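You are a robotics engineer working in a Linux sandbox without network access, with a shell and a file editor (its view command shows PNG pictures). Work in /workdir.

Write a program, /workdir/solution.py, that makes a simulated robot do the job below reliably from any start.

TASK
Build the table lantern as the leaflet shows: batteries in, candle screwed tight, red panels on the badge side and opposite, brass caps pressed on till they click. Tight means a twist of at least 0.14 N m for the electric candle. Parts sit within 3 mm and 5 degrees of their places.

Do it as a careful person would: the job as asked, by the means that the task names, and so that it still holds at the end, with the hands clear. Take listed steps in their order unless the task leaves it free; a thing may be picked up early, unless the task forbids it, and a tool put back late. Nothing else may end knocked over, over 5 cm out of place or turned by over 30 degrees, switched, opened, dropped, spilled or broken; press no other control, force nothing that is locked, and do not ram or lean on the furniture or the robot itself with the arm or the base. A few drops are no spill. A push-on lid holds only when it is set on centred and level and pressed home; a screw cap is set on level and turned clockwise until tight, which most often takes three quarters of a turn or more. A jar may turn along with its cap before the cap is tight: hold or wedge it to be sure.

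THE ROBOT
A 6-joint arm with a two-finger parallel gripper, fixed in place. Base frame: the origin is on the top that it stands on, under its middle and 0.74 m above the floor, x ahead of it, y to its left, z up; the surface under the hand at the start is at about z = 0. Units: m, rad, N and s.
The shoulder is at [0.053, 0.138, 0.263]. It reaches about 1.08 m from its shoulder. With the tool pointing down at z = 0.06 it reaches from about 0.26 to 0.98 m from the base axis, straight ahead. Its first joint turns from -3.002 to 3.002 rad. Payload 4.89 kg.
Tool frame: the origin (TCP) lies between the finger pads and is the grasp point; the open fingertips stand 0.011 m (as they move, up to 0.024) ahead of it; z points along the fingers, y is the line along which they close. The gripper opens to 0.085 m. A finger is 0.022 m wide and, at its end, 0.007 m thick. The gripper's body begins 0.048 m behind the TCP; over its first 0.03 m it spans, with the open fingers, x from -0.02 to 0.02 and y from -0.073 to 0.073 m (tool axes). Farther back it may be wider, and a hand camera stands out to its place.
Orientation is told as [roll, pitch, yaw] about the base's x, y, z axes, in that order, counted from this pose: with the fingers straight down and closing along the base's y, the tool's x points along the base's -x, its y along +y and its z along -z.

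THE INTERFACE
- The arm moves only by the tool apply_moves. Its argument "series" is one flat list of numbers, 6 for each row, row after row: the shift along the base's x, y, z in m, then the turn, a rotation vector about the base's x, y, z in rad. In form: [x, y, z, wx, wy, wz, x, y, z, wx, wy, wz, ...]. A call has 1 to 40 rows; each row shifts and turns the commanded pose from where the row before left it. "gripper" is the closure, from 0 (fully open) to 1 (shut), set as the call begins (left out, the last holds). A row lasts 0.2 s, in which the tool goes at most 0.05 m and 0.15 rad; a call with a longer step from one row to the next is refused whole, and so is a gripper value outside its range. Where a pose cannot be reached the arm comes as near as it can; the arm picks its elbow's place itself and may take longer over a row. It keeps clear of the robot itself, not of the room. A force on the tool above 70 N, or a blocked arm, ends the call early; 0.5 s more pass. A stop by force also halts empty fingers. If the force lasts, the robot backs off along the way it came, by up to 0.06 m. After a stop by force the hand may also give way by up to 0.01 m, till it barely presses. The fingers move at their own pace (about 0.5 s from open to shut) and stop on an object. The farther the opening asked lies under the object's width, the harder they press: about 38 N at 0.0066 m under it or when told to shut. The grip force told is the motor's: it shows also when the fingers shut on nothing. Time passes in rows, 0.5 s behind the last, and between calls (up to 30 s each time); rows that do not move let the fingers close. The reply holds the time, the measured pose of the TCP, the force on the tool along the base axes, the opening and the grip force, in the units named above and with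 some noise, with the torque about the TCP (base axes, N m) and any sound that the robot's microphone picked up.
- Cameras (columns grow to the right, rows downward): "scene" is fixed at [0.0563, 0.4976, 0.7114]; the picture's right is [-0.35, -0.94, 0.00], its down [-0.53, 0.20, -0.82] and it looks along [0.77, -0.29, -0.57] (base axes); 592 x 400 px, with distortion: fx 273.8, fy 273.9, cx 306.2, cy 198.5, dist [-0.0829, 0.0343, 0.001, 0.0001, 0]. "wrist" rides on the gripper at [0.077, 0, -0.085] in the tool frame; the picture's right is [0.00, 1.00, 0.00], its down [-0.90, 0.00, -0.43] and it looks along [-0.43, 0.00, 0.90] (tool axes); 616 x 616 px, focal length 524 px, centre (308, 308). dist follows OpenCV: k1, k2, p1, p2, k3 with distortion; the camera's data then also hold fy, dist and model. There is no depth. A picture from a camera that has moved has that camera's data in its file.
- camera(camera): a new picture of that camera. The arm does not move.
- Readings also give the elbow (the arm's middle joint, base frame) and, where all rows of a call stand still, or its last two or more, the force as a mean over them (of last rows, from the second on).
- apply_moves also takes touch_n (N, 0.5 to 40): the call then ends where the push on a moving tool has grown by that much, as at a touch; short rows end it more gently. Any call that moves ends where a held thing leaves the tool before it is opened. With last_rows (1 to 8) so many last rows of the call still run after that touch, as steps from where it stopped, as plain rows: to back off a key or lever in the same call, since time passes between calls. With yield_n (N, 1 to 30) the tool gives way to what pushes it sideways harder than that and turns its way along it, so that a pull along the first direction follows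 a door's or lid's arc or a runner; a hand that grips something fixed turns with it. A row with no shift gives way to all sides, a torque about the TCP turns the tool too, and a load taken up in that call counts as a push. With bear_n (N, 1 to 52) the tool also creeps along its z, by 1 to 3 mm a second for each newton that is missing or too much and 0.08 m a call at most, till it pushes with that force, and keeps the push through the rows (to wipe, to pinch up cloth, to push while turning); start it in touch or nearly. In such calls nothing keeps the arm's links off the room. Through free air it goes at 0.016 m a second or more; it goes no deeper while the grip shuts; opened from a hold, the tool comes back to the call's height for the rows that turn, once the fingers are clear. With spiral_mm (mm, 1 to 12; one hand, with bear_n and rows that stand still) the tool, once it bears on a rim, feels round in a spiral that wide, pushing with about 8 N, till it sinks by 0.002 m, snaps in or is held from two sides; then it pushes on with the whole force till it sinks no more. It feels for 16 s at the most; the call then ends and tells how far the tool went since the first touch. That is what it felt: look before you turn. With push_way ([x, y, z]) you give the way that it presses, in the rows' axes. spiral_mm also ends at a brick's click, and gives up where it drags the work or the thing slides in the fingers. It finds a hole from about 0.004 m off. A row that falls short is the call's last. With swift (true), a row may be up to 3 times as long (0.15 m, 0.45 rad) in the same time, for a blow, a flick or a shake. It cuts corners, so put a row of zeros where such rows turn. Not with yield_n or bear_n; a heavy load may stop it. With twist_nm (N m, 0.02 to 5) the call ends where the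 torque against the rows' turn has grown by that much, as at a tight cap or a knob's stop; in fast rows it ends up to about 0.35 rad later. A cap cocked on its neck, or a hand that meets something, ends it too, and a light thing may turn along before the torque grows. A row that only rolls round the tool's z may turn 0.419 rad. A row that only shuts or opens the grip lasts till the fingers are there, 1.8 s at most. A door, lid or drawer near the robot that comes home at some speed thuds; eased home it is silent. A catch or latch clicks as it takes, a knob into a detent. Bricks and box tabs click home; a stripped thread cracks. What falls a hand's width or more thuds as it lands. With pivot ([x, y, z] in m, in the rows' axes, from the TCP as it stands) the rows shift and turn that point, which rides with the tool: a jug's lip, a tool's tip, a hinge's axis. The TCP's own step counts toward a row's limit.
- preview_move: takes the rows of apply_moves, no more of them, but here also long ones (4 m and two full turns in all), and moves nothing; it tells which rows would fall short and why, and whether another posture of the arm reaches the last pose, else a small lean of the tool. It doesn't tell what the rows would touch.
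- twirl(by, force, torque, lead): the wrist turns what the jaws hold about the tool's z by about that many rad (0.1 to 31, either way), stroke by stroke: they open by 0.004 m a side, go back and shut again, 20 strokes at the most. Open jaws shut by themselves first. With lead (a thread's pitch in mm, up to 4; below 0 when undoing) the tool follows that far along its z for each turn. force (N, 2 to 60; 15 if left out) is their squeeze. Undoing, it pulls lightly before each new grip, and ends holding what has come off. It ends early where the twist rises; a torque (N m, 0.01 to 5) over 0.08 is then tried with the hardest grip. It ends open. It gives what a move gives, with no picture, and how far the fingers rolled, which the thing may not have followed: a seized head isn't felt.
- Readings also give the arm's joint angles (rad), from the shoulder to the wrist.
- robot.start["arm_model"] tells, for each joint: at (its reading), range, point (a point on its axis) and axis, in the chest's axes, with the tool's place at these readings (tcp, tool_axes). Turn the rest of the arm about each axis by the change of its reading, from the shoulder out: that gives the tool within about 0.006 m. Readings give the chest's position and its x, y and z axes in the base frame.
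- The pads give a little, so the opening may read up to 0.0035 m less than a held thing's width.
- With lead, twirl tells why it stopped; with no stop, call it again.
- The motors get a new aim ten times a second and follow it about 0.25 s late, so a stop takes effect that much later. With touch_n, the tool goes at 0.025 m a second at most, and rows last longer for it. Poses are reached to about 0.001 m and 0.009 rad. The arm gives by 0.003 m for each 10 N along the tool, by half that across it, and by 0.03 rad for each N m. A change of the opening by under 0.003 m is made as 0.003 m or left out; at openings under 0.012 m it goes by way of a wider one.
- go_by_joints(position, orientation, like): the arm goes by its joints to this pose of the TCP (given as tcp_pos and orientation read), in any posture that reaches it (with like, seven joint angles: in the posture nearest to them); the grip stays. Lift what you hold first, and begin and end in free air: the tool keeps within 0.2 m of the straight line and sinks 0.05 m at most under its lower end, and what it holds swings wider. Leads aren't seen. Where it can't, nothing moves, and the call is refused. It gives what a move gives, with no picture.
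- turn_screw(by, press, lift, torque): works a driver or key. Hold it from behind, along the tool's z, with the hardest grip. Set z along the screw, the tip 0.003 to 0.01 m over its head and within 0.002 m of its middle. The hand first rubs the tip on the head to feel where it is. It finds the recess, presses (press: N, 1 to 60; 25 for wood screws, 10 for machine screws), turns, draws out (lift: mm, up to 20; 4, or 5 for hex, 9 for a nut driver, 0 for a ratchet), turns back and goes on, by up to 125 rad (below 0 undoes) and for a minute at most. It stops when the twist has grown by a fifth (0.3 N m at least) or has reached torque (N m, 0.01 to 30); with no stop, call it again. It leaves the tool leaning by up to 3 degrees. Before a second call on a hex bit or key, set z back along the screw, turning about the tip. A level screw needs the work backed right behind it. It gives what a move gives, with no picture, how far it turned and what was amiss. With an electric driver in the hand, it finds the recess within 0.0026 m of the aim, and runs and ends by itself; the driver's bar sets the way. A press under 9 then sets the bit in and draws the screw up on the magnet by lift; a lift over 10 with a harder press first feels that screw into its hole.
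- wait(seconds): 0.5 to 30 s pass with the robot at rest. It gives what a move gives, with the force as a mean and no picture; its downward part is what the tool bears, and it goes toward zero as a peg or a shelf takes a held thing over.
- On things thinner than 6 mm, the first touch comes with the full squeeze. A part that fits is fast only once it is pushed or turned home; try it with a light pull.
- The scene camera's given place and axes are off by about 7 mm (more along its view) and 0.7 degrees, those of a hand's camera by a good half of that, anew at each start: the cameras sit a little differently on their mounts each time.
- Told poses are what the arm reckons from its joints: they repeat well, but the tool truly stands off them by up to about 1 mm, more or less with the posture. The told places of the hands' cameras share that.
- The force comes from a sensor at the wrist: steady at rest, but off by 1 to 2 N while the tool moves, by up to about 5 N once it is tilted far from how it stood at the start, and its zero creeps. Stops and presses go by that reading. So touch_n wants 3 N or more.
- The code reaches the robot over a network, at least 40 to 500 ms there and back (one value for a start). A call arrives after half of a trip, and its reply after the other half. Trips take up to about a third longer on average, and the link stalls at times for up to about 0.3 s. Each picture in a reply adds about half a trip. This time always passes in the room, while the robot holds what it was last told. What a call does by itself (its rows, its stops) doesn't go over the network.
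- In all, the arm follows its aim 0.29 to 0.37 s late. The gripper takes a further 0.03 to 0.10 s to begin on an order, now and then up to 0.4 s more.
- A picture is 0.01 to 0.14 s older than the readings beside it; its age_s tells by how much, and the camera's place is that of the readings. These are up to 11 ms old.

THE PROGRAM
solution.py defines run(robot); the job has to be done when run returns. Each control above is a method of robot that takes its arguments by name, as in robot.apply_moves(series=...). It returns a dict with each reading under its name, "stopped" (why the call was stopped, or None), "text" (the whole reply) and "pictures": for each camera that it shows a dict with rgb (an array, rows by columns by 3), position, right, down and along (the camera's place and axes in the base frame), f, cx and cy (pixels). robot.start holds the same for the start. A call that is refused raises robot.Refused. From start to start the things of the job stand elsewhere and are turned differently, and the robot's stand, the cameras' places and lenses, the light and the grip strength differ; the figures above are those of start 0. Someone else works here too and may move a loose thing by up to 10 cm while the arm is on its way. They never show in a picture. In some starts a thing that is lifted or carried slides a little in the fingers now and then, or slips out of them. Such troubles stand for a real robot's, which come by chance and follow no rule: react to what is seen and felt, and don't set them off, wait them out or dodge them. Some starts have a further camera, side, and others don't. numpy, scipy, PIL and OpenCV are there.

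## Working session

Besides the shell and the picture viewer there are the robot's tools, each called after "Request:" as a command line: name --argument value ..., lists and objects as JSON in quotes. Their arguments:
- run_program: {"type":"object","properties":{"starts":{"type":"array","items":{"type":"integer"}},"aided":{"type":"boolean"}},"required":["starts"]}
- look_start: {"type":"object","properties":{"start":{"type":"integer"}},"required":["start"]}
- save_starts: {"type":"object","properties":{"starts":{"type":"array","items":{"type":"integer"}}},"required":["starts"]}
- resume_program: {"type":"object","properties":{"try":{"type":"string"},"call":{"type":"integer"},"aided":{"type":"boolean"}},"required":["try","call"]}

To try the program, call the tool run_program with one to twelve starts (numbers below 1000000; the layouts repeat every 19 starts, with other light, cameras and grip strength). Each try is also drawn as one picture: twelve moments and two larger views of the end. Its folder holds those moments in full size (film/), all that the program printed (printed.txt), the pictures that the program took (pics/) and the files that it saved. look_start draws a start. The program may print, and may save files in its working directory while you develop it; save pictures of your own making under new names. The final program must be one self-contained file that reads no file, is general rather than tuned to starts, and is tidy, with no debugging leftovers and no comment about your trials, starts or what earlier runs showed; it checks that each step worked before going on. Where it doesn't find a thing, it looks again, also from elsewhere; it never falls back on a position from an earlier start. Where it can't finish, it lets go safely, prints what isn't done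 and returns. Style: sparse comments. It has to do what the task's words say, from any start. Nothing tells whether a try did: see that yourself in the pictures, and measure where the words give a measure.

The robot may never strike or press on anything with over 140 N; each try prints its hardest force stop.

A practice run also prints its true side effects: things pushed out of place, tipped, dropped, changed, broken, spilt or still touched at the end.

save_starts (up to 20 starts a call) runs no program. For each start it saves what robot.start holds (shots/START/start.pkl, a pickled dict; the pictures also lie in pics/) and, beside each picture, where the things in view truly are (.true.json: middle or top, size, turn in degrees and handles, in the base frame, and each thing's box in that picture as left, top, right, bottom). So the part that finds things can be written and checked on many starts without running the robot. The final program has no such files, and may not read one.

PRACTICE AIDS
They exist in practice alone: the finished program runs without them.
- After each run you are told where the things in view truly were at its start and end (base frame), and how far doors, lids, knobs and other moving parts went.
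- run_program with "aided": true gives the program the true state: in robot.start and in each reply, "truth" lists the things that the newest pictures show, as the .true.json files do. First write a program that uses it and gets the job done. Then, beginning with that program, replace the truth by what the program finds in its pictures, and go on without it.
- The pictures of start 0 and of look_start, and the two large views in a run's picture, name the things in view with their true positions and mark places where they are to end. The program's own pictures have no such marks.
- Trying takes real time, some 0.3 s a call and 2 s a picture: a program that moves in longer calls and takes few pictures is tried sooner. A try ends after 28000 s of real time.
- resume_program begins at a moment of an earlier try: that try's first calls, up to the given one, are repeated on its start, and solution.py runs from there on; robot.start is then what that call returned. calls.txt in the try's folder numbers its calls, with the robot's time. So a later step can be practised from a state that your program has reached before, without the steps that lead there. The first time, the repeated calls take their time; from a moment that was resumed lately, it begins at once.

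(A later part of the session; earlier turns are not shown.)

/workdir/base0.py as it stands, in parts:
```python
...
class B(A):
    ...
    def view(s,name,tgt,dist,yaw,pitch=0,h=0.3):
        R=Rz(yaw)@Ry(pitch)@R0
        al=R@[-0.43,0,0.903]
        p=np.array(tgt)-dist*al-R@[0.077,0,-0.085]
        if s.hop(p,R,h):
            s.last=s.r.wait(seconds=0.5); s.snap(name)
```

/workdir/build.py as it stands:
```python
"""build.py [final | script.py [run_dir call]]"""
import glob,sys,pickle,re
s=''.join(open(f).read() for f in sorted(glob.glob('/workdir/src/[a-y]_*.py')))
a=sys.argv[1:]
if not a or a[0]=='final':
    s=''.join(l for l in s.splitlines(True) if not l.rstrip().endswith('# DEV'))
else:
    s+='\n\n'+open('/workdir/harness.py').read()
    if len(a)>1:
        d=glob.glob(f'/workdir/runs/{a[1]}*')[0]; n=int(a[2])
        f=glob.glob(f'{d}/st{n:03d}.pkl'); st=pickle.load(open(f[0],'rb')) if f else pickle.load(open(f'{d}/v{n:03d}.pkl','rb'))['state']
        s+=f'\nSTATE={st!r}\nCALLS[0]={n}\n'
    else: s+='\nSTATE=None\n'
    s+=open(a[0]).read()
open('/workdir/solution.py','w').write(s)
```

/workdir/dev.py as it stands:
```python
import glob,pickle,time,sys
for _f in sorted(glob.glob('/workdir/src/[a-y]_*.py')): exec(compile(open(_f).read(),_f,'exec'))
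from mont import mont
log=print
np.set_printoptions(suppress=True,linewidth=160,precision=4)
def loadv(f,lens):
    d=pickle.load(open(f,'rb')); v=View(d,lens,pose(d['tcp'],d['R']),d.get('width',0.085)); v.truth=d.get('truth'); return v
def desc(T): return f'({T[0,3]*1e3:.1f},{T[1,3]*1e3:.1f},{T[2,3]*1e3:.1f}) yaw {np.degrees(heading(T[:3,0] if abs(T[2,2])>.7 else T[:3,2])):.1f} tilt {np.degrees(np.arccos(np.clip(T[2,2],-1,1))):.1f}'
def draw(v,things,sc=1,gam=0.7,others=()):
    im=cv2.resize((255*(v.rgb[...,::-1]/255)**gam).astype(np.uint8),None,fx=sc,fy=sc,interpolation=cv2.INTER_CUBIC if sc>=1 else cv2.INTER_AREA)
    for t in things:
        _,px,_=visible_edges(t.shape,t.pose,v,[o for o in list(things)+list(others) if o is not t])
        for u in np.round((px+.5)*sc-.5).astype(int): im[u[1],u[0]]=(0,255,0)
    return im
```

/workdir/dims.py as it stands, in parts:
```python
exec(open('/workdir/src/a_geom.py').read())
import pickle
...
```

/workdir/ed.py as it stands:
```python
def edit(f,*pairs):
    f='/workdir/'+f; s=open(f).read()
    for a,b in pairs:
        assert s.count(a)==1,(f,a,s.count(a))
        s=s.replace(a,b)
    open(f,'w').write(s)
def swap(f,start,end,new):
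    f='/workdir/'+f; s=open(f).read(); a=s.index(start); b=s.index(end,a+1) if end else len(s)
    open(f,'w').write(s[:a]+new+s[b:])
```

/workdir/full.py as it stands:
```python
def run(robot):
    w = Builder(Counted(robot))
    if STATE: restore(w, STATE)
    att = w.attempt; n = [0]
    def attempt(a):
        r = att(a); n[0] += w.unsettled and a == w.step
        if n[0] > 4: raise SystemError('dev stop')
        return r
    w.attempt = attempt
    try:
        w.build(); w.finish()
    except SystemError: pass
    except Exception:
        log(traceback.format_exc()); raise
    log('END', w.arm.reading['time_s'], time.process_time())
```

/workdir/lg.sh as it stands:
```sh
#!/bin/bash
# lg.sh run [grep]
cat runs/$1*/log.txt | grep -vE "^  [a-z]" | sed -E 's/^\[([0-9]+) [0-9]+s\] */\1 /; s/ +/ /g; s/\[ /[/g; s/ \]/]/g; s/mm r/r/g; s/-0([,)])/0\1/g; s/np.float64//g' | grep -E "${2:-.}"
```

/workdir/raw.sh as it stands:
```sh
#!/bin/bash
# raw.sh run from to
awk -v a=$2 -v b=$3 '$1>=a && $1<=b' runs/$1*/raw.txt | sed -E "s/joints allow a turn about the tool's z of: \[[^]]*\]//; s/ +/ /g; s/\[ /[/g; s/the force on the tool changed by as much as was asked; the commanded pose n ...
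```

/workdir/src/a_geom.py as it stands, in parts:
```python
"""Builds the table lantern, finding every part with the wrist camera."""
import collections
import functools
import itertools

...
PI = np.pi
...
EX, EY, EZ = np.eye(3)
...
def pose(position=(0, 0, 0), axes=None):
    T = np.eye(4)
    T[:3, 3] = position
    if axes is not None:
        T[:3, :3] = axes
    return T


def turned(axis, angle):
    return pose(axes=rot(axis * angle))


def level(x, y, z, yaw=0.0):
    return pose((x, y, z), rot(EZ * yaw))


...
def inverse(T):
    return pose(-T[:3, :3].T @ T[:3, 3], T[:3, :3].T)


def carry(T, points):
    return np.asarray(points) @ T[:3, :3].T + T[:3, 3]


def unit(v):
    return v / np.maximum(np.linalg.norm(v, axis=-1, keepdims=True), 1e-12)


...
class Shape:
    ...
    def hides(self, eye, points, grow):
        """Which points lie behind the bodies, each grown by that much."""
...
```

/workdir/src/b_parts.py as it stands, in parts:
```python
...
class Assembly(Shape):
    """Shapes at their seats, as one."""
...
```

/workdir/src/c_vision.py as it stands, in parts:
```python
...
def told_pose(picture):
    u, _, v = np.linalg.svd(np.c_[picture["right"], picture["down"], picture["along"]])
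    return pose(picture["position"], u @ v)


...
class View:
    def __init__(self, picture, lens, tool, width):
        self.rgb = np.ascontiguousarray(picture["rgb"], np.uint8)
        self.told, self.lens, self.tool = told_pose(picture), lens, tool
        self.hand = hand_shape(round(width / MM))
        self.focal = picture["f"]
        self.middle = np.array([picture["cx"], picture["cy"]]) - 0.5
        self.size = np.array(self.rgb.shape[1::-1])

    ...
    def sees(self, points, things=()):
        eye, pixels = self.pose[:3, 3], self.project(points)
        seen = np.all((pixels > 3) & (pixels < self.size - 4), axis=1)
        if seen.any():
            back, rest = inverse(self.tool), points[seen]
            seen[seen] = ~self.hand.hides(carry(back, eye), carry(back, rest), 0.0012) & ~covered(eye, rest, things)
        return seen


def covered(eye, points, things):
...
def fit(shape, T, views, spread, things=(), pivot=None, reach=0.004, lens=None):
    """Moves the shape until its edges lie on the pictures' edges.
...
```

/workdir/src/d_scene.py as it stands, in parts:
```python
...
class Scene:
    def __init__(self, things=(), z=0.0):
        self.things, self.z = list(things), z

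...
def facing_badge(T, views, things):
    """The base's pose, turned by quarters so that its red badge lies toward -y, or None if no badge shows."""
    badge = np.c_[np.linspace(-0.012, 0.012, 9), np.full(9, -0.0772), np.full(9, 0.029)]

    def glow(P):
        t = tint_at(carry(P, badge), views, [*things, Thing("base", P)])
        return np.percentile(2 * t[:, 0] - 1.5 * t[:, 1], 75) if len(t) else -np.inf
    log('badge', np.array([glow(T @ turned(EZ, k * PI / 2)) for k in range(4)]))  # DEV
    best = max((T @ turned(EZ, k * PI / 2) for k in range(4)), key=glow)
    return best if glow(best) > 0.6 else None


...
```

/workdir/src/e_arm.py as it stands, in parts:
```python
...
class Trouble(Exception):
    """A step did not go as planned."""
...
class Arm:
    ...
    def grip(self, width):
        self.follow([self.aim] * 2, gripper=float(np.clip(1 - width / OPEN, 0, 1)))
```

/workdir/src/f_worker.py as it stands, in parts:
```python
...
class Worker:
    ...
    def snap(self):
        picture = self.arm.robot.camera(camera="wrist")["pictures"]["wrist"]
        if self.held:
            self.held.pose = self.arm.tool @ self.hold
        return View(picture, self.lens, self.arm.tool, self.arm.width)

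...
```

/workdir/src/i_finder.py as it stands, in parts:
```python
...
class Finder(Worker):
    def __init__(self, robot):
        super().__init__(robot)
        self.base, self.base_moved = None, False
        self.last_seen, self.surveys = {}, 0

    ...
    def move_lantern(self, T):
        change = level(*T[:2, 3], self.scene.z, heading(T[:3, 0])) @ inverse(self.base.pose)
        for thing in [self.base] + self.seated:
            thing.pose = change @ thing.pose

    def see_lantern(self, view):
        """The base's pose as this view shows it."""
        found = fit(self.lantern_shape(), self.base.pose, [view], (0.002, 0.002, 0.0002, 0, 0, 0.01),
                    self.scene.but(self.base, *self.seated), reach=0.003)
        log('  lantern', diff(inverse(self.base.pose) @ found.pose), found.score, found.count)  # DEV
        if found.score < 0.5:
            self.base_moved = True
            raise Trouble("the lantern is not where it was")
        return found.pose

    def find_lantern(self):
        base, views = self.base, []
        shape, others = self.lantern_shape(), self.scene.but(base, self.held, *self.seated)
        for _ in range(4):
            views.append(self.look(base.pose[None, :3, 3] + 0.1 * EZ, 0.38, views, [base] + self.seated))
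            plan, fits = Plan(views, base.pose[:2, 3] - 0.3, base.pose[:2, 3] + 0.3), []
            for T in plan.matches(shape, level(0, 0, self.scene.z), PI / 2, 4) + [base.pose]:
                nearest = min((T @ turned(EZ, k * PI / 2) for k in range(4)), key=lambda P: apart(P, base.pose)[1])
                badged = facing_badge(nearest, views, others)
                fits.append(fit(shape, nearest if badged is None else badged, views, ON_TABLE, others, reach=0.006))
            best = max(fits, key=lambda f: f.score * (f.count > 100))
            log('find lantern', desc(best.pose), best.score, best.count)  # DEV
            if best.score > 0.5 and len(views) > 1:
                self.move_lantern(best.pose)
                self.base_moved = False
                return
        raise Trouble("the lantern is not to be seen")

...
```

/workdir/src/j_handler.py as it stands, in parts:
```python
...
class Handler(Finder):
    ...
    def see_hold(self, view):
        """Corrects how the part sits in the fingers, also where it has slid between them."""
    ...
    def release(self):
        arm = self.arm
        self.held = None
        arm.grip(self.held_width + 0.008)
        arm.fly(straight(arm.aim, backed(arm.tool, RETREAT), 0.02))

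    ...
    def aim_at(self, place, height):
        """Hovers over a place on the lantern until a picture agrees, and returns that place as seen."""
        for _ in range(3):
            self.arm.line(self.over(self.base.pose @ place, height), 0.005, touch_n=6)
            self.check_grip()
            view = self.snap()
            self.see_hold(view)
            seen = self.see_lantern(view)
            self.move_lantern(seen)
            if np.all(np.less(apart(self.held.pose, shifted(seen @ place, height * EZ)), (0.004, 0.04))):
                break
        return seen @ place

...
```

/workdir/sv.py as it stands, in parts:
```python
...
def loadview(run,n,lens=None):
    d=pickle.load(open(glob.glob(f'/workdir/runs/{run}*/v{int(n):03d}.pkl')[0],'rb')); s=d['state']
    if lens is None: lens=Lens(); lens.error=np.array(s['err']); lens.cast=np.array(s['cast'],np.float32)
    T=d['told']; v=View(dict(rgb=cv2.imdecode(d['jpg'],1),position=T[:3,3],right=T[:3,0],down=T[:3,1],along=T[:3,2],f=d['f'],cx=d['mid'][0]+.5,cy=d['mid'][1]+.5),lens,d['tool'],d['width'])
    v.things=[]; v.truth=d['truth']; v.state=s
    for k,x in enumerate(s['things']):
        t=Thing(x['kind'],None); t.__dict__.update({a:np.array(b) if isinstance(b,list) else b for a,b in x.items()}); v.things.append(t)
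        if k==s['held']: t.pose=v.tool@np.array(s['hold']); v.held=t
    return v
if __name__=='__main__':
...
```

```bash
cd /workdir && for s in 20 21 23; do tail -1 runs/024_start$s/log.txt; stat -c '%y' runs/024_start$s/log.txt; done; ./lg.sh 024_start20 'lantern|TAKE' | awk '/TAKE/{k=$3} / lantern /{print $1,k,$(NF-1),$NF}' | tr '\n' ';'; echo; ./lg.sh 024_start20 | tail -32 | head -22;  ./lg.sh 024_start21 | tail -26 | head -12; ./lg.sh 024_start23 | tail -28 | head -14; python3 sv.py 024_start20 324 024_start21/312 314 024_start23/112 114 116 -o
```

```text
[352 1258s] END 918 86.1
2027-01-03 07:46:00.594833355 +0000
[344 1166s] END 849 103
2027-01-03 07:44:29.214830015 +0000
[144 526s] END 343 75.1
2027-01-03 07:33:48.142806584 +0000
29  0.832 287;29  0.873 287;29  0.813 287;29  0.915 287;32  0.819 176;53 battery 0.803 178;69 battery 0.75 294;80 battery 0.768 171;93 battery 0.702 415;105 candle 0.813 67;107 candle 0.787 100;110 candle 0.777 100;117 candle 0.753 342;141 post 0.764 203;154 post 0.685 213;167 post 0.735 234;180 post 0.752 254;194 panel 0.691 698;207 panel 0.66 719;220 panel 0.663 728;233 panel 0.676 754;247 strip 0.643 556;261 strip 0.636 618;263 strip 0.634 611;274 strip 0.636 696;285 strip 0.645 624;298 strip 0.607 747;311 frame 0.527 404;324 cap 0.487 375;324 cap it was;326 cap 0.614 627;328 cap 0.595 1296;331 cap 0.499 390;331 cap it was;333 cap 0.598 629;335 cap 0.583 1298;338 cap 0.494 403;338 cap it was;340 cap 0.612 628;342 cap 0.598 1284;345 cap 0.492 411;345 cap it was;347 cap 0.61 630;349 cap 0.593 1297;352 cap 0.488 414;352 cap it was;
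340 badge [-inf 0.05 -inf -inf]
340 badge [-inf -inf 0.8 -inf]
340 badge [-inf 0.09 -0.05 -inf]
340 badge [-inf 0.01 -inf -inf]
340 find lantern (679.5,-320.2,19.5) yaw 90.3 tilt 0.0 0.612 628
342 badge [1.2 0.01 -inf -0.34]
342 badge [0.54 -0.16 -inf -0.]
342 badge [0.07 0.21 0.59 -0.18]
342 badge [-0.06 0.06 0.28 0.63]
342 badge [1.21 0.01 -inf -0.35]
342 find lantern (679.4,-320.2,19.5) yaw 90.3 tilt 0.0 0.598 1284
342 PUT 19 [-1.13 1.02 0.93 0.43 0.61 0.04]
345 hold d(-0.2,0.1,0.0)r(0,3,0) 0.545 52 | slid d(-0.3,0.1,-0.0)r(0,15,0) 0.548 50
345 lantern d(-0.1,0.3,-0.2)r(0,0,1) 0.492 411
345 SETBACK the lantern is not where it was
347 badge [-inf -0.25 0.45 -inf]
347 badge [-inf 0.04 0.27 -inf]
347 badge [-inf -inf 0.56 -inf]
347 badge [-inf 0.09 -0.08 -inf]
347 badge [-inf 0.02 -inf -inf]
347 find lantern (679.2,-320.1,19.5) yaw 90.3 tilt 0.0 0.61 630
349 badge [0.99 0.03 0.45 -0.34]
338 badge [0.52 -inf -inf 0.38]
338 badge [0.57 1.57 -inf -inf]
338 badge [-0.13 -inf -inf 0.55]
338 badge [0.51 0.51 -inf -inf]
338 badge [0.44 -inf -inf 0.37]
338 find lantern (694.0,-345.5,20.0) yaw -114.5 tilt 0.0 0.438 811
340 badge [0.43 0.47 0.03 0.48]
340 badge [0.45 0.71 0.09 -inf]
340 badge [0.5 0.2 0.57 0.28]
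340 badge [0.47 0.66 0.5 0.49]
340 badge [0.44 0.46 -0.14 0.37]
340 find lantern (694.1,-345.7,20.0) yaw -114.5 tilt 0.0 0.431 1747
136 find lantern (827.0,-351.2,20.7) yaw -170.8 tilt 0.0 0.4 1735
136 SETBACK the lantern is not to be seen
138 badge [1.25 -inf -inf 0.03]
138 badge [0.54 -0.02 -inf -inf]
138 badge [-inf 0.02 -inf -inf]
138 badge [0.56 0.03 -inf -inf]
138 badge [1.23 -inf -inf 0.]
138 find lantern (826.5,-351.1,20.7) yaw -170.9 tilt 0.0 0.376 443
140 badge [1.25 -0. -0.15 0.03]
140 badge [0.63 -0.24 -0.03 -inf]
140 badge [-inf 0.01 0.34 -inf]
140 badge [0.56 0.28 0.46 -inf]
140 badge [1.23 -0.01 -0.15 0.]
140 find lantern (826.7,-351.3,20.7) yaw -170.8 tilt 0.0 0.397 871
```

View /workdir/v/a.png

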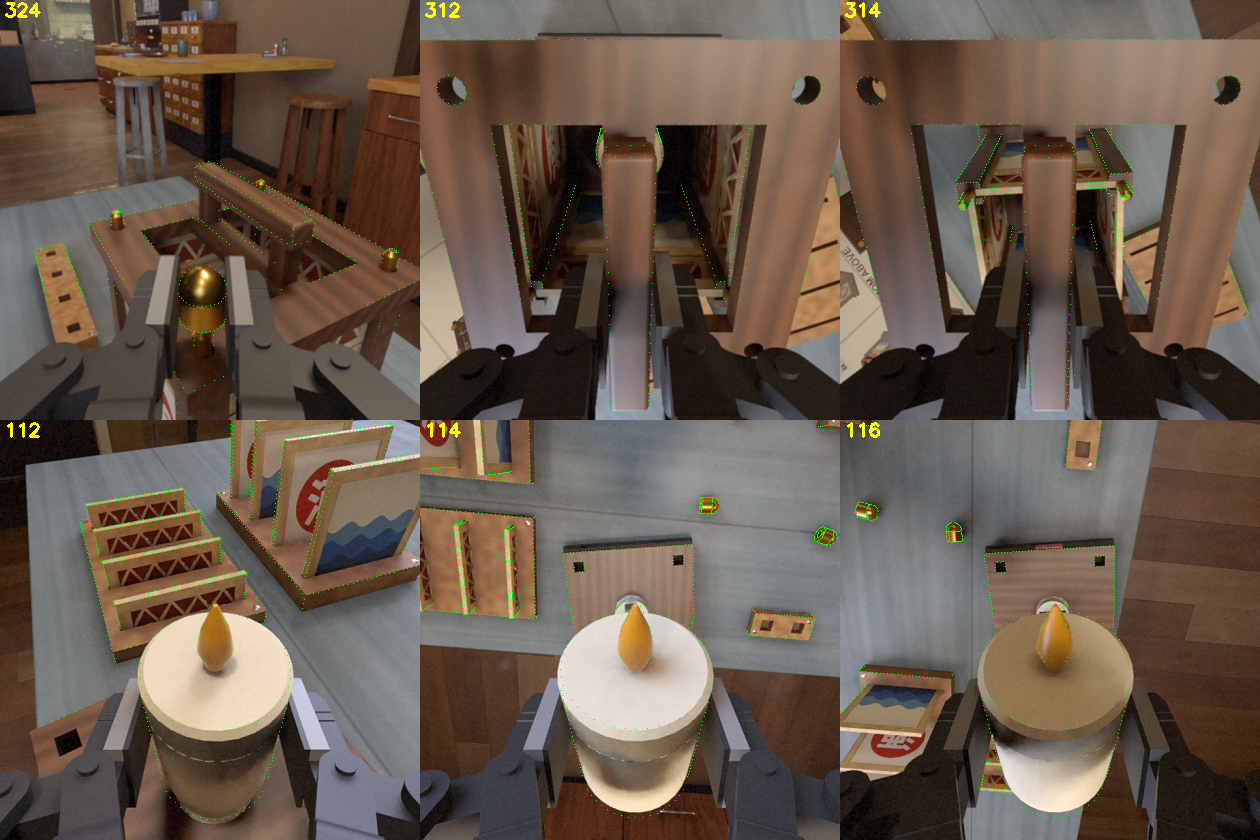

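```bash
cd /workdir && python3 - <<'EOF'
from ed import *
edit('src/a_geom.py',("import collections\n","import collections\nimport copy\n"))
edit('src/c_vision.py',("def __init__(self, picture, lens, tool, width):","def __init__(self, picture, lens, tool, width, load=()):"),
("self.told, self.lens, self.tool = told_pose(picture), lens, tool","self.told, self.lens, self.tool, self.load = told_pose(picture), lens, tool, load"),
("""            seen[seen] = ~self.hand.hides(carry(back, eye), carry(back, rest), 0.0012) & ~covered(eye, rest, things)
        return seen
""","""            behind_hand = self.hand.hides(carry(back, eye), carry(back, rest), 0.0012)
            seen[seen] = ~behind_hand & ~covered(eye, rest, [*things, *self.load])
        return seen

    def without_load(self):
        bare = copy.copy(self)
        bare.load = ()
        return bare
"""))
edit('src/f_worker.py',("""        if self.held:
            self.held.pose = self.arm.tool @ self.hold
        return View(picture, self.lens, self.arm.tool, self.arm.width)""","""        if self.held:
            self.held.pose = self.arm.tool @ self.hold
        return View(picture, self.lens, self.arm.tool, self.arm.width, [copy.copy(self.held)] if self.held else [])"""))
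edit('src/j_handler.py',("            self.see_hold(view)\n","            self.see_hold(view.without_load())\n"),
("""        self.held = None
        arm.grip(self.held_width + 0.008)""","""        self.held, self.base_checked = None, False
        arm.grip(self.held_width + 0.008)"""))
edit('src/i_finder.py',("self.base, self.base_moved = None, False","self.base, self.base_moved, self.base_checked = None, False, False"),
('''"""The base's pose as this view shows it."""''','''"""The base's pose as this view shows it. A poor view will do only after a check from elsewhere."""'''),
("""        if found.score < 0.5:
            self.base_moved = True
            raise Trouble("the lantern is not where it was")
        return found.pose
""","""        if found.score > (0.33 if self.base_checked else 0.45) and found.count > 60:
            return found.pose
        if self.base_checked:
            return self.base.pose
        self.base_moved = True
        raise Trouble("the lantern does not show where it was")
"""),
("""            if best.score > 0.5 and len(views) > 1:
                self.move_lantern(best.pose)
                self.base_moved = False""","""            if best.score > 0.42 and len(views) > 1:
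                self.move_lantern(best.pose)
                self.base_moved, self.base_checked = False, True"""))
edit('sv.py',("v.held=t\n","v.held=t; v.load=[copy.copy(t)]\n"))
edit('dev.py',("    for t in things:\n","    v=v.without_load()\n    for t in things:\n"))
edit('src/d_scene.py',("    log('badge', np.array([glow(T @ turned(EZ, k * PI / 2)) for k in range(4)]))  # DEV\n",""))
EOF
cat > t11.py <<'EOF'
from sv import *
rng=np.random.default_rng(0)
for run,ns in (('024_start21',(312,)),('024_start21',(314,316)),('024_start21',(338,340)),('024_start23',(112,)),('024_start23',(114,116)),('024_start20',(324,)),('024_start20',(311,)),('024_start20',(298,)),('024_start20',(141,)),('024_start20',(105,))):
    vs=[loadview(run,n) for n in ns]; th=vs[0].things
    base=[t for t in th if t.kind=='base'][0]; seated=[t for t in th if t.seat is not None]
    sh=Assembly([(t.shape,inverse(base.pose)@t.pose) for t in [base]+seated]); oth=[t for t in th if t is not base and t not in seated and t is not vs[0].held]
    F=lambda T: fit(sh,T,vs,(0.002,0.002,0.0002,0,0,0.01),oth,reach=0.003)
    f=F(base.pose); ch=[F(base.pose@level(*(unit(rng.normal(size=2))*rng.uniform(.015,.1)),0,rng.normal()*.05)).score for _ in range(30)]
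    print(run,ns,round(f.score,2),f.count,'chance',np.percentile(ch,[50,90,100]).round(2))
EOF
python3 t11.py; ./lg.sh 024_start20 'enter|spiral|PUT|PRESS|pressed|SCREW' | head -70
```

```text
024_start21 (312,) 0.47 397 chance [0.12 0.15 0.2 ]
024_start21 (314, 316) 0.64 1093 chance [0.14 0.23 0.26]
024_start21 (338, 340) 0.6 1092 chance [0.13 0.23 0.26]
024_start23 (112,) 0.0 0 chance [0.09 0.17 0.3 ]
024_start23 (114, 116) 0.86 267 chance [0.08 0.17 0.31]
024_start20 (324,) 0.49 375 chance [0.12 0.16 0.19]
024_start20 (311,) 0.52 403 chance [0.13 0.21 0.25]
024_start20 (298,) 0.61 748 chance [0.12 0.17 0.18]
024_start20 (141,) 0.76 204 chance [0.07 0.13 0.16]
024_start20 (105,) 0.86 64 chance [0.05 0.13 0.29]
50 PUT 0 [-0.68 0.71 1.51 2.21 1.57 -2.25]
54 enter d(-0.1,-0.3,14.8)r(-3,5,2) [0.3 0.2 0.8]
70 PRESS battery 0 0.597
70 pressed True 0.597
77 PUT 1 [-0.66 0.69 1.54 2.23 1.57 0.91]
81 enter d(0.4,0.4,13.5)r(3,-2,-3) [0.2 0. 10.7]
94 PRESS battery 0 -0.201
94 pressed True -0.201
102 PUT 2 [-0.92 0.96 1.14 1.34 0.84 0.61]
108 enter d(-0.6,0.4,14.9)r(0,5,1) [0.8 0.3 0.3]
111 enter d(-0.4,-0.0,15.0)r(-2,0,0) [0.4 0.3 -0.1]
112 spiral d(-4.7,0.5,0.6)r(30,11,-25) [0.3 0.6 0.9]
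120 SCREW 5.8 0.01 [0.2 0.5 0.7]
124 SCREW 11.6 0.03 [0.8 -0.2 1.]
130 SCREW 12.4 0.21 [0.7 0.1 0.7]
138 PUT 3 [-0.68 0.77 1.15 1.93 1.57 -2.25]
142 enter d(0.9,-0.1,9.3)r(-1,-2,5) [0.5 0.7 0.4]
151 PUT 4 [-0.56 0.66 1.36 2.01 1.57 1.02]
155 enter d(0.7,-0.1,9.2)r(-2,-4,-3) [0.6 -0.9 0.1]
164 PUT 6 [-0.79 0.55 1.54 2.09 1.57 2.35]
168 enter d(-0.3,0.7,9.6)r(6,0,0) [-0.3 0.5 0.5]
177 PUT 5 [-0.66 0.43 1.72 2.15 1.57 0.91]
181 enter d(0.8,-0.0,9.2)r(2,-5,5) [0.6 0.3 0.1]
190 PUT 7 [-0.62 0.72 1.29 2.02 1.57 -2.19]
195 enter d(0.6,0.1,138.2)r(0,-5,-2) [0.8 0.6 0.7]
204 PUT 10 [-0.73 0.67 1.38 2.05 1.57 -0.73]
208 enter d(-0.3,-0.6,137.9)r(-1,-5,5) [0.6 0.2 1.]
217 PUT 9 [-0.73 0.51 1.66 2.17 1.57 0.84]
221 enter d(0.6,-1.1,138.4)r(-6,-2,5) [0.7 0.2 0.7]
230 PUT 8 [-0.6 0.56 1.57 2.14 1.57 2.54]
234 enter d(0.9,-0.3,136.8)r(0,0,1) [0.9 0.8 0.7]
243 PUT 11 [-0.48 0.64 1.44 2.27 1.92 -2.08]
248 enter d(0.1,0.3,25.3)r(-2,1,2) [0.6 0.5 0.4]
258 PUT 14 [-0.69 0.73 1.13 1.71 1.7 -0.68]
264 enter d(-0.4,-0.2,26.4)r(1,-2,7) [0.4 0.8 0.6]
275 PRESS strip 0 -0.523
275 pressed True -0.523
282 PUT 12 [-0.65 0.44 1.7 2.31 1.45 2.5]
286 enter d(1.1,0.5,25.4)r(1,-2,7) [0.2 0.2 1.1]
295 PUT 13 [-0.73 0.46 1.61 2.07 1.57 0.84]
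299 enter d(0.7,-1.3,26.5)r(-4,-2,6) [0.3 0.2 1.]
308 PUT 15 [-0.67 0.53 1.38 1.91 1.57 -2.25]
312 enter d(-0.6,0.9,11.5)r(-2,1,3) [0.5 0.1 -0.5]
321 PUT 19 [-1.13 1.04 0.91 0.38 0.61 -0.]
328 PUT 19 [-1.13 1.04 0.92 0.4 0.61 0.01]
335 PUT 19 [-1.13 1.03 0.92 0.41 0.61 0.03]
342 PUT 19 [-1.13 1.02 0.93 0.43 0.61 0.04]
349 PUT 19 [-1.13 1.02 0.93 0.43 0.61 0.04]
```

```bash
cd /workdir && python3 - <<'EOF'
from ed import *
edit('src/i_finder.py',("(0.33 if self.base_checked else 0.45)","0.38"))
edit('full.py',("n[0] > 4","n[0] > 6"))
EOF
python3 build.py full.py; ./lg.sh 024_start20 | awk '$1>=96 && $1<=118 || $1>=252 && $1<=275'; ./raw.sh 024_start20 106 114
```

```text
99 confirm d(0.0,-0.3,-0.9)r(-11,0,0) 0.623 131
101 gripped 0.0476 d(-0.5,-0.5,0.3)r(-3,-1,3) [0.3 0.1 0.4] 42
102 PUT 2 [-0.92 0.96 1.14 1.34 0.84 0.61]
105 hold d(0.0,-0.4,0.3)r(0,-21,1) 0.467 120 | slid d(1.7,-0.5,0.3)r(-2,87,-3) 0.611 106
105 lantern d(-0.0,0.5,-0.1)r(0,0,0) 0.813 67
107 hold d(-0.2,0.2,0.0)r(-1,-1,-1) 0.572 106 | slid d(-0.0,0.2,0.2)r(-1,11,-1) 0.577 106
107 lantern d(0.1,-0.1,-0.1)r(0,0,-1) 0.787 100
108 enter d(-0.6,0.4,14.9)r(0,5,1) [0.8 0.3 0.3]
110 hold d(0.1,-0.3,0.0)r(-1,3,-1) 0.552 106 | slid d(0.2,-0.2,0.1)r(-2,6,-3) 0.608 106
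110 lantern d(-0.0,0.1,-0.1)r(0,0,0) 0.777 100
111 enter d(-0.4,-0.0,15.0)r(-2,0,0) [0.4 0.3 -0.1]
112 spiral d(-4.7,0.5,0.6)r(30,11,-25) [0.3 0.6 0.9]
117 lantern d(0.0,-0.2,-0.1)r(0,0,0) 0.753 342
255 confirm d(0.5,-0.0,-0.1)r(0,1,1) 0.882 90
257 gripped 0.0052 d(-0.6,0.5,-0.3)r(8,-1,2) [0.8 2.7 0.9] 40
258 PUT 14 [-0.69 0.73 1.13 1.71 1.7 -0.68]
261 hold d(1.8,-0.2,0.0)r(0,-1,0) 0.542 64 | slid d(2.0,0.0,-5.9)r(1,16,0) 0.735 56
261 lantern d(-0.4,-0.1,0.1)r(0,0,-3) 0.636 618
263 hold d(1.3,0.3,0.0)r(0,-4,1) 0.73 59 | slid d(-0.2,0.2,0.8)r(1,-114,-2) 0.67 57
263 lantern d(0.2,0.1,0.1)r(0,0,0) 0.634 611
264 enter d(-0.4,-0.2,26.4)r(1,-2,7) [0.4 0.8 0.6]
265 home d(-0.5,-0.5,6.8)r(1,2,7) [-0.1 0.1 2.7]
266 push [-0.22 0.05 6.3] [0.7 0.6 6.7]
267 push [-0.02 -0.35 6.2] [-0.3 0.8 11.3]
268 push [-0.12 -0.25 6.1] [0.5 0.7 15.1]
274 lantern d(-0.2,0.1,0.2)r(0,0,0) 0.636 696
275 PRESS strip 0 -0.523
275 pressed True -0.523
106 3 [-0.22 -0.8 -0.36 -83.05 26.12 -0.1 ] {'touch_n': 6} t 256.9 [679. -326.4 128.3] [-0.009,0.909,-1.838] F [0.3,0.9,-0.8] M [0.02,0.12,0.05] w 0.0476 41.3| 
108 10 [-0.11 0.2 -17.95 1.32 1.33 -0.67] {'touch_n': 10} t 259.4 [678.6 -326.4 123.5] [-0.009,0.918,-1.839] F [0.8,0.3,0.3] M [0.02,0.13,0.11] w 0.0476 41.9 stopped in row 6: TOUCH 
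109 1 [0. 0. 4.26 ] {'touch_n': 6} t 260.4 [678.7 -326.3 127.4] [-0.014,0.909,-1.843] F [0.2,1.0,-0.9] M [0.0,0.1,0.03] w 0.0476 41.5| 
111 10 [0.17 -0.15 -18.19 -2.8 2.37 0.28] {'touch_n': 10} t 263.0 [678.4 -326.4 123.6] [-0.014,0.909,-1.843] F [0.4,0.3,-0.1] M [0.09,0.09,0.05] w 0.0476 41.7 stopped in row 6: TOUCH 
112 2 [0. 0. 0. ] {'bear_n': 10,'spiral_mm': 3,'push_way': [0.0,0.0,-1.0]} t 275.9 [678.3 -322.4 109.1] [0.038,0.92,-1.827] F [0.3,0.6,0.9] M [0.0,0.11,0.03] w 0.0476 41.8 stopped in row 2: it sank and bears again,or is held from two sides; the commanded pose is now the measured one | mean force: [1.18,2.06,6.5] the tool went since the first touch: [-0.0003,0.0043,-0.0145] stopped in row 2: it sank and bears again,or is held from two sides; the commanded pose is now the measured one
113 2 [0. 0. 0. ] {'gripper': 0.34588235294117653} t 277.3 [678.3 -322.4 109.1] [0.038,0.92,-1.827] F [0.4,0.7,-0.3] M [0.0,0.15,0.06] w 0.0556 0.1| mean force: [0.48,0.7,-0.22] 
114 4 [-11.91 -37.97 30.27 ] {} t 278.9 [665.7 -361. 139. ] [0.038,0.92,-1.827] F [0.3,1.0,-0.6] M [0.02,0.11,0.01] w 0.0556 0.0| 
```

Request:
run_program --starts '[38,39,40,42,43,44,45,46]'

```text
start 38: the program ran to its end; ended at 1159 s after 424 calls; force stops 0; side effects: an knob1 is still touched; picture: runs/025_start38/film.png
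truly, at the start (base frame, m): lantern base middle [0.537, 0.071, 0.028], turned 45.0 degrees; lantern battery middle [0.58, -0.055, 0.025], turned 46.0 degrees; lantern battery middle [0.49, 0.206, 0.025], turned -169.0 degrees; grooved post middle [0.596, 0.256, 0.102], turned 45.0 degrees; grooved post middle [0.635, 0.295, 0.102], turned 135.0 degrees; grooved post middle [0.674, 0.334, 0.102], turned 45.0 degrees; grooved post middle [0.712, 0.373, 0.102], turned -45.0 degrees; red paper panel middle [0.258, -0.138, 0.06], turned 135.0 degrees; lattice strip middle [0.377, -0.253, 0.023], turned 135.0 degrees; blue paper panel middle [0.297, -0.099, 0.06], turned 135.0 degrees; lattice strip middle [0.415, -0.214, 0.023], turned 135.0 degrees; red paper panel middle [0.336, -0.06, 0.06], turned 135.0 degrees; lattice strip middle [0.454, -0.175, 0.023], turned 135.0 degrees; blue paper panel middle [0.378, -0.018, 0.06], turned 135.0 degrees; lattice strip middle [0.493, -0.136, 0.023], turned 135.0 degrees; lantern top frame middle [0.852, 0.232, 0.025], turned -147.0 degrees
truly, at the end (base frame, m): lantern base middle [0.537, 0.07, 0.028], turned 45.0 degrees; lantern battery middle [0.543, 0.076, 0.061], turned 90.0 degrees; lantern battery middle [0.532, 0.065, 0.06], turned 58.0 degrees; grooved post middle [0.455, 0.07, 0.111], turned -45.0 degrees; grooved post middle [0.537, -0.012, 0.111], turned 46.0 degrees; grooved post middle [0.537, 0.153, 0.111], turned -134.0 degrees; grooved post middle [0.619, 0.071, 0.111], turned 136.0 degrees; red paper panel middle [0.496, 0.111, 0.091], turned -135.0 degrees; lattice strip middle [0.496, 0.029, 0.166], turned -45.0 degrees; blue paper panel middle [0.496, 0.029, 0.091], turned -45.0 degrees; lattice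 strip middle [0.496, 0.111, 0.166], turned -135.0 degrees; red paper panel middle [0.577, 0.029, 0.091], turned 45.0 degrees; lattice strip middle [0.577, 0.029, 0.166], turned 45.0 degrees; blue paper panel middle [0.578, 0.112, 0.091], turned 135.0 degrees; lattice strip middle [0.578, 0.112, 0.166], turned 135.0 degrees; lantern top frame middle [0.537, 0.07, 0.21], turned -135.0 degrees
setback: the fingers missed the cap
setback: the fingers missed the cap
setback: the cap has shifted
setback: the cap has to be taken anew
setback: the cap does not go into its seat
setback: the cap does not go into its seat
setback: the cap does not go into its seat

start 39: the program ran to its end; ended at 1235 s after 484 calls; force stops 0; side effects: none; picture: runs/025_start39/film.png
truly, at the start (base frame, m): lantern base middle [0.68, -0.32, 0.048], turned 90.0 degrees; lantern battery middle [0.893, 0.029, 0.045], turned -117.0 degrees; lantern battery middle [0.862, -0.25, 0.045], turned 68.0 degrees; grooved post middle [0.59, -0.148, 0.122], turned 90.0 degrees; grooved post middle [0.59, -0.092, 0.122], turned 180.0 degrees; grooved post middle [0.59, -0.038, 0.122], turned 90.0 degrees; grooved post middle [0.59, 0.017, 0.122], turned 0.0 degrees; red paper panel middle [0.63, -0.665, 0.08], turned -180.0 degrees; lattice strip middle [0.795, -0.663, 0.043], turned -180.0 degrees; blue paper panel middle [0.63, -0.61, 0.08], turned -180.0 degrees; lattice strip middle [0.795, -0.608, 0.043], turned -180.0 degrees; red paper panel middle [0.63, -0.555, 0.08], turned -180.0 degrees; lattice strip middle [0.795, -0.553, 0.043], turned -180.0 degrees; blue paper panel middle [0.63, -0.495, 0.08], turned -180.0 degrees; lattice strip middle [0.795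, -0.498, 0.043], turned -180.0 degrees; lantern top frame middle [0.754, 0.057, 0.045], turned 38.0 degrees
truly, at the end (base frame, m): lantern base middle [0.68, -0.319, 0.048], turned 90.0 degrees; grooved post middle [0.738, -0.378, 0.131], turned 91.0 degrees; grooved post middle [0.738, -0.261, 0.131], turned -180.0 degrees; grooved post middle [0.622, -0.378, 0.131], turned 0.0 degrees; grooved post middle [0.622, -0.261, 0.131], turned -90.0 degrees; red paper panel middle [0.738, -0.319, 0.111], turned 90.0 degrees; lattice strip middle [0.623, -0.32, 0.186], turned -90.0 degrees; blue paper panel middle [0.681, -0.378, 0.111], turned 0.0 degrees; lattice strip middle [0.738, -0.319, 0.186], turned 90.0 degrees; red paper panel middle [0.623, -0.32, 0.111], turned -90.0 degrees; lattice strip middle [0.681, -0.378, 0.186], turned 0.0 degrees; blue paper panel middle [0.681, -0.262, 0.111], turned -180.0 degrees; lattice strip middle [0.681, -0.262, 0.186], turned -180.0 degrees; lantern top frame middle [0.68, -0.32, 0.23], turned 90.0 degrees; electric candle middle [0.68, -0.319, 0.103], turned -97.0 degrees; corner cap middle [0.739, -0.261, 0.228], turned 135.0 degrees
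setback: the lantern does not show where it was
setback: the cap does not go into its seat
the lantern is built

start 40: the program ran to its end; ended at 1120 s after 494 calls; force stops 0; side effects: none; picture: runs/025_start40/film.png
truly, at the start (base frame, m): lantern base middle [0.694, -0.346, 0.048], turned -115.0 degrees; lantern battery middle [0.67, -0.207, 0.045], turned 152.0 degrees; lantern battery middle [0.805, -0.176, 0.045], turned -50.0 degrees; grooved post middle [0.59, -0.148, 0.122], turned 90.0 degrees; grooved post middle [0.59, -0.092, 0.122], turned 180.0 degrees; grooved post middle [0.59, -0.038, 0.122], turned 90.0 degrees; grooved post middle [0.59, 0.017, 0.122], turned 0.0 degrees; red paper panel middle [0.63, -0.665, 0.08], turned 180.0 degrees; lattice strip middle [0.795, -0.663, 0.043], turned 180.0 degrees; blue paper panel middle [0.63, -0.61, 0.08], turned -180.0 degrees; lattice strip middle [0.795, -0.608, 0.043], turned 180.0 degrees; red paper panel middle [0.63, -0.555, 0.08], turned 180.0 degrees; lattice strip middle [0.795, -0.553, 0.043], turned 180.0 degrees; blue paper panel middle [0.63, -0.495, 0.08], turned -180.0 degrees; lattice strip middle [0.795, -0.498, 0.043], turned 180.0 degrees; lantern top frame middle [0.811, 0.104, 0.045], turned 74.0 degrees
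truly, at the end (base frame, m): lantern base middle [0.676, -0.351, 0.048], turned -116.0 degrees; lantern battery middle [0.68, -0.344, 0.081], turned 35.0 degrees; lantern battery middle [0.673, -0.359, 0.08], turned -166.0 degrees; grooved post middle [0.703, -0.429, 0.131], turned 64.0 degrees; grooved post middle [0.754, -0.325, 0.131], turned 154.0 degrees; grooved post middle [0.65, -0.274, 0.131], turned -116.0 degrees; grooved post middle [0.599, -0.378, 0.131], turned -26.0 degrees; red paper panel middle [0.729, -0.377, 0.111], turned 64.0 degrees; lattice strip middle [0.624, -0.326, 0.186], turned -116.0 degrees; blue paper panel middle [0.651, -0.404, 0.111], turned -26.0 degrees; lattice strip middle [0.728, -0.377, 0.186], turned 64.0 degrees; red paper panel middle [0.624, -0.326, 0.111], turned -116.0 degrees; lattice strip middle [0.651, -0.404, 0.186], turned -26.0 degrees; blue paper panel middle [0.702, -0.3, 0.111], turned -26.0 degrees; lattice strip middle [0.702, -0.3, 0.186], turned -26.0 degrees; lantern top frame middle [0.676, -0.351, 0.23], turned -116.0 degrees
setback: stopped in row 5: the held thing left the tool; the commanded pose is now the measured one
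setback: the candle slipped out of the fingers
setback: the lantern does not show where it was
setback: the lantern does not show where it was
setback: the cap has shifted
setback: the cap is not home
setback: a cap is not to be found
setback: a cap is not to be found

start 42: the program ran to its end; ended at 998 s after 426 calls; force stops 0; side effects: none; picture: runs/025_start42/film.png
truly, at the start (base frame, m): lantern base middle [0.826, -0.351, 0.048], turned -171.0 degrees; lantern battery middle [0.561, -0.338, 0.045], turned 63.0 degrees; lantern battery middle [0.786, -0.14, 0.045], turned 116.0 degrees; grooved post middle [0.59, -0.148, 0.122], turned 90.0 degrees; grooved post middle [0.59, -0.092, 0.122], turned 180.0 degrees; grooved post middle [0.59, -0.038, 0.122], turned 90.0 degrees; grooved post middle [0.59, 0.017, 0.122], turned 0.0 degrees; red paper panel middle [0.63, -0.665, 0.08], turned 180.0 degrees; lattice strip middle [0.795, -0.662, 0.043], turned 180.0 degrees; blue paper panel middle [0.63, -0.61, 0.08], turned -180.0 degrees; lattice strip middle [0.795, -0.607, 0.043], turned 180.0 degrees; red paper panel middle [0.63, -0.555, 0.08], turned 180.0 degrees; lattice strip middle [0.795, -0.552, 0.043], turned 180.0 degrees; blue paper panel middle [0.63, -0.495, 0.08], turned -180.0 degrees; lattice strip middle [0.795, -0.497, 0.043], turned 180.0 degrees; lantern top frame middle [0.782, 0.033, 0.045], turned 77.0 degrees
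truly, at the end (base frame, m): lantern base middle [0.826, -0.351, 0.048], turned -171.0 degrees; lantern battery middle [0.817, -0.352, 0.081], turned 72.0 degrees; lantern battery middle [0.834, -0.35, 0.08], turned -55.0 degrees; grooved post middle [0.873, -0.284, 0.131], turned -171.0 degrees; grooved post middle [0.777, -0.418, 0.131], turned 9.0 degrees; grooved post middle [0.759, -0.303, 0.131], turned -81.0 degrees; grooved post middle [0.891, -0.399, 0.131], turned 99.0 degrees; red paper panel middle [0.834, -0.408, 0.111], turned -171.0 degrees; lattice strip middle [0.834, -0.408, 0.186], turned -171.0 degrees; blue paper panel middle [0.768, -0.36, 0.111], turned -81.0 degrees; lattice strip middle [0.817, -0.293, 0.186], turned -170.0 degrees; red paper panel middle [0.816, -0.293, 0.111], turned -171.0 degrees; lattice strip middle [0.768, -0.361, 0.186], turned -81.0 degrees; blue paper panel middle [0.882, -0.342, 0.111], turned 99.0 degrees; lattice strip middle [0.882, -0.342, 0.186], turned 99.0 degrees; lantern top frame middle [0.825, -0.351, 0.23], turned -171.0 degrees
setback: the lantern does not show where it was
setback: a cap is not to be found
setback: no free way for the arm
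setback: no free way for the arm
setback: no free way for the arm
setback: no free way for the arm
setback: no free way for the arm

start 43: the program ran to its end; ended at 1479 s after 520 calls; force stops 0; side effects: none; picture: runs/025_start43/film.png
truly, at the start (base frame, m): lantern base middle [0.613, -0.31, 0.048], turned -173.0 degrees; lantern battery middle [0.796, -0.224, 0.045], turned 29.0 degrees; lantern battery middle [0.878, -0.162, 0.045], turned 173.0 degrees; grooved post middle [0.59, -0.148, 0.122], turned 90.0 degrees; grooved post middle [0.59, -0.092, 0.122], turned 180.0 degrees; grooved post middle [0.59, -0.038, 0.122], turned 90.0 degrees; grooved post middle [0.59, 0.017, 0.122], turned 0.0 degrees; red paper panel middle [0.63, -0.665, 0.08], turned 180.0 degrees; lattice strip middle [0.795, -0.663, 0.043], turned 180.0 degrees; blue paper panel middle [0.63, -0.61, 0.08], turned -180.0 degrees; lattice strip middle [0.795, -0.608, 0.043], turned 180.0 degrees; red paper panel middle [0.63, -0.555, 0.08], turned 180.0 degrees; lattice strip middle [0.795, -0.553, 0.043], turned 180.0 degrees; blue paper panel middle [0.63, -0.495, 0.08], turned -180.0 degrees; lattice strip middle [0.795, -0.498, 0.043], turned 180.0 degrees; lantern top frame middle [0.79, 0.117, 0.045], turned -105.0 degrees
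truly, at the end (base frame, m): lantern base middle [0.613, -0.309, 0.048], turned -173.0 degrees; grooved post middle [0.678, -0.36, 0.131], turned 98.0 degrees; grooved post middle [0.663, -0.244, 0.131], turned -173.0 degrees; grooved post middle [0.562, -0.374, 0.131], turned 7.0 degrees; grooved post middle [0.548, -0.258, 0.131], turned -83.0 degrees; red paper panel middle [0.619, -0.367, 0.111], turned 7.0 degrees; lattice strip middle [0.606, -0.251, 0.186], turned -173.0 degrees; blue paper panel middle [0.67, -0.302, 0.111], turned 97.0 degrees; lattice strip middle [0.67, -0.302, 0.186], turned 97.0 degrees; red paper panel middle [0.606, -0.251, 0.111], turned -173.0 degrees; lattice strip middle [0.619, -0.367, 0.186], turned 6.0 degrees; blue paper panel middle [0.555, -0.316, 0.111], turned -83.0 degrees; lattice strip middle [0.555, -0.316, 0.186], turned -83.0 degrees; lantern top frame middle [0.613, -0.309, 0.23], turned 7.0 degrees; electric candle middle [0.613, -0.309, 0.103], turned -104.0 degrees; corner cap middle [0.548, -0.258, 0.228], turned -85.0 degrees
setback: the cap is not where it was
setback: the cap is not home
setback: the cap does not go into its seat
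the lantern is built

start 44: the program ran to its end; ended at 235 s after 105 calls; force stops 0; side effects: an candle is still touched; picture: runs/025_start44/film.png
truly, at the start (base frame, m): lantern base middle [0.736, -0.372, 0.048], turned 68.0 degrees; lantern battery middle [0.892, -0.364, 0.045], turned 2.0 degrees; lantern battery middle [0.886, -0.276, 0.045], turned -49.0 degrees; grooved post middle [0.59, -0.198, 0.122], turned 90.0 degrees; grooved post middle [0.59, -0.142, 0.122], turned 180.0 degrees; grooved post middle [0.59, -0.088, 0.122], turned 90.0 degrees; grooved post middle [0.59, -0.033, 0.122], turned 0.0 degrees; red paper panel middle [0.63, -0.715, 0.08], turned 180.0 degrees; lattice strip middle [0.795, -0.713, 0.043], turned 180.0 degrees; blue paper panel middle [0.63, -0.66, 0.08], turned -180.0 degrees; lattice strip middle [0.795, -0.658, 0.043], turned 180.0 degrees; red paper panel middle [0.63, -0.605, 0.08], turned 180.0 degrees; lattice strip middle [0.795, -0.603, 0.043], turned 180.0 degrees; blue paper panel middle [0.63, -0.545, 0.08], turned -180.0 degrees; lattice strip middle [0.795, -0.548, 0.043], turned 180.0 degrees; lantern top frame middle [0.798, -0.008, 0.045], turned 170.0 degrees
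truly, at the end (base frame, m): lantern base middle [0.736, -0.372, 0.048], turned 68.0 degrees; lantern battery middle [0.733, -0.381, 0.081], turned 71.0 degrees; lantern battery middle [0.739, -0.364, 0.08], turned -159.0 degrees; grooved post middle [0.59, -0.198, 0.122], turned 90.0 degrees; grooved post middle [0.59, -0.142, 0.122], turned 180.0 degrees; grooved post middle [0.59, -0.088, 0.122], turned 90.0 degrees; grooved post middle [0.59, -0.033, 0.122], turned 0.0 degrees; red paper panel middle [0.63, -0.715, 0.08], turned 180.0 degrees; lattice strip middle [0.795, -0.713, 0.043], turned 180.0 degrees; blue paper panel middle [0.63, -0.66, 0.08], turned -180.0 degrees; lattice strip middle [0.795, -0.658, 0.043], turned 180.0 degrees; red paper panel middle [0.63, -0.605, 0.08], turned 180.0 degrees; lattice strip middle [0.795, -0.603, 0.043], turned 180.0 degrees; blue paper panel middle [0.63, -0.545, 0.08], turned -180.0 degrees; lattice strip middle [0.795, -0.548, 0.043], turned 180.0 degrees; lantern top frame middle [0.798, -0.008, 0.045], turned 170.0 degrees
setback: no free way for the arm
setback: no free way for the arm
setback: no free way for the arm
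setback: no free way for the arm
setback: no free way for the arm
setback: no free way for the arm
setback: no free way for the arm

start 45: the program ran to its end; ended at 838 s after 351 calls; force stops 1, the hardest at 81 N; side effects: none; picture: runs/025_start45/film.png
truly, at the start (base frame, m): lantern base middle [0.764, -0.286, 0.048], turned 29.0 degrees; lantern battery middle [0.754, -0.09, 0.045], turned 65.0 degrees; lantern battery middle [0.494, -0.119, 0.045], turned -62.0 degrees; grooved post middle [0.59, -0.148, 0.122], turned 90.0 degrees; grooved post middle [0.59, -0.092, 0.122], turned 180.0 degrees; grooved post middle [0.59, -0.038, 0.122], turned 90.0 degrees; grooved post middle [0.59, 0.017, 0.122], turned 0.0 degrees; red paper panel middle [0.63, -0.665, 0.08], turned -180.0 degrees; lattice strip middle [0.795, -0.663, 0.043], turned -180.0 degrees; blue paper panel middle [0.63, -0.61, 0.08], turned -180.0 degrees; lattice strip middle [0.795, -0.608, 0.043], turned -180.0 degrees; red paper panel middle [0.63, -0.555, 0.08], turned -180.0 degrees; lattice strip middle [0.795, -0.553, 0.043], turned -180.0 degrees; blue paper panel middle [0.63, -0.495, 0.08], turned -180.0 degrees; lattice strip middle [0.795, -0.498, 0.043], turned -180.0 degrees; lantern top frame middle [0.774, 0.05, 0.045], turned 78.0 degrees
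truly, at the end (base frame, m): lantern base middle [0.73, -0.349, 0.048], turned 21.0 degrees; grooved post middle [0.805, -0.382, 0.131], turned 111.0 degrees; grooved post middle [0.696, -0.424, 0.131], turned 21.0 degrees; grooved post middle [0.655, -0.316, 0.131], turned -69.0 degrees; red paper panel middle [0.75, -0.403, 0.111], turned 21.0 degrees; lattice strip middle [0.795, -0.663, 0.043], turned -180.0 degrees; blue paper panel middle [0.784, -0.328, 0.111], turned 111.0 degrees; lattice strip middle [0.795, -0.608, 0.043], turned -180.0 degrees; red paper panel middle [0.614, -0.413, 0.042], turned 168.0 degrees; lattice strip middle [0.795, -0.553, 0.043], turned -180.0 degrees; blue paper panel middle [0.63, -0.495, 0.08], turned -180.0 degrees; lattice strip middle [0.795, -0.498, 0.043], turned -180.0 degrees; lantern top frame middle [0.774, 0.05, 0.045], turned 78.0 degrees; electric candle middle [0.73, -0.349, 0.103], turned 73.0 degrees; corner cap middle [0.685, -0.074, 0.029], turned -155.0 degrees; corner cap middle [0.67, -0.208, 0.029], turned 120.0 degrees
setback: the lantern does not show where it was
setback: the lantern does not show where it was
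setback: stopped in row 4: the force on the tool passed its limit at 81 N (the readings are from after the stop); the commanded pose is now the measured one
setback: the lantern does not show where it was
setback: the panel is not home
setback: a panel is not to be found
setback: a panel is not to be found

start 46: the program ran to its end; ended at 1205 s after 528 calls; force stops 0; side effects: none; picture: runs/025_start46/film.png
truly, at the start (base frame, m): lantern base middle [0.683, -0.299, 0.048], turned 142.0 degrees; lantern battery middle [0.844, -0.232, 0.045], turned -56.0 degrees; lantern battery middle [0.881, -0.187, 0.045], turned 140.0 degrees; grooved post middle [0.59, -0.148, 0.122], turned 90.0 degrees; grooved post middle [0.59, -0.092, 0.122], turned 180.0 degrees; grooved post middle [0.59, -0.038, 0.122], turned 90.0 degrees; grooved post middle [0.59, 0.017, 0.122], turned 0.0 degrees; red paper panel middle [0.63, -0.665, 0.08], turned 180.0 degrees; lattice strip middle [0.795, -0.662, 0.043], turned 180.0 degrees; blue paper panel middle [0.63, -0.61, 0.08], turned -180.0 degrees; lattice strip middle [0.795, -0.607, 0.043], turned 180.0 degrees; red paper panel middle [0.63, -0.555, 0.08], turned 180.0 degrees; lattice strip middle [0.795, -0.552, 0.043], turned 180.0 degrees; blue paper panel middle [0.63, -0.495, 0.08], turned -180.0 degrees; lattice strip middle [0.795, -0.497, 0.043], turned 180.0 degrees; lantern top frame middle [0.744, 0.11, 0.045], turned -12.0 degrees
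truly, at the end (base frame, m): lantern base middle [0.683, -0.299, 0.048], turned 142.0 degrees; grooved post middle [0.765, -0.288, 0.131], turned 142.0 degrees; grooved post middle [0.694, -0.38, 0.131], turned 52.0 degrees; grooved post middle [0.673, -0.218, 0.131], turned -128.0 degrees; grooved post middle [0.602, -0.309, 0.131], turned -38.0 degrees; red paper panel middle [0.719, -0.253, 0.111], turned -37.0 degrees; lattice strip middle [0.637, -0.264, 0.186], turned -128.0 degrees; blue paper panel middle [0.729, -0.334, 0.111], turned 52.0 degrees; lattice strip middle [0.729, -0.334, 0.186], turned 52.0 degrees; red paper panel middle [0.648, -0.345, 0.111], turned -38.0 degrees; lattice strip middle [0.719, -0.253, 0.186], turned -37.0 degrees; blue paper panel middle [0.637, -0.264, 0.111], turned -127.0 degrees; lattice strip middle [0.648, -0.345, 0.186], turned -38.0 degrees; lantern top frame middle [0.684, -0.298, 0.23], turned -38.0 degrees; electric candle middle [0.683, -0.299, 0.103], turned -107.0 degrees; corner cap middle [0.694, -0.38, 0.228], turned -143.0 degrees
setback: the fingers missed the strip
setback: the fingers missed the strip
setback: the cap has shifted
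setback: stopped in row 9: the held thing left the tool; the commanded pose is now the measured one
setback: the cap slipped out of the fingers
setback: the cap is not home
the lantern is built
```

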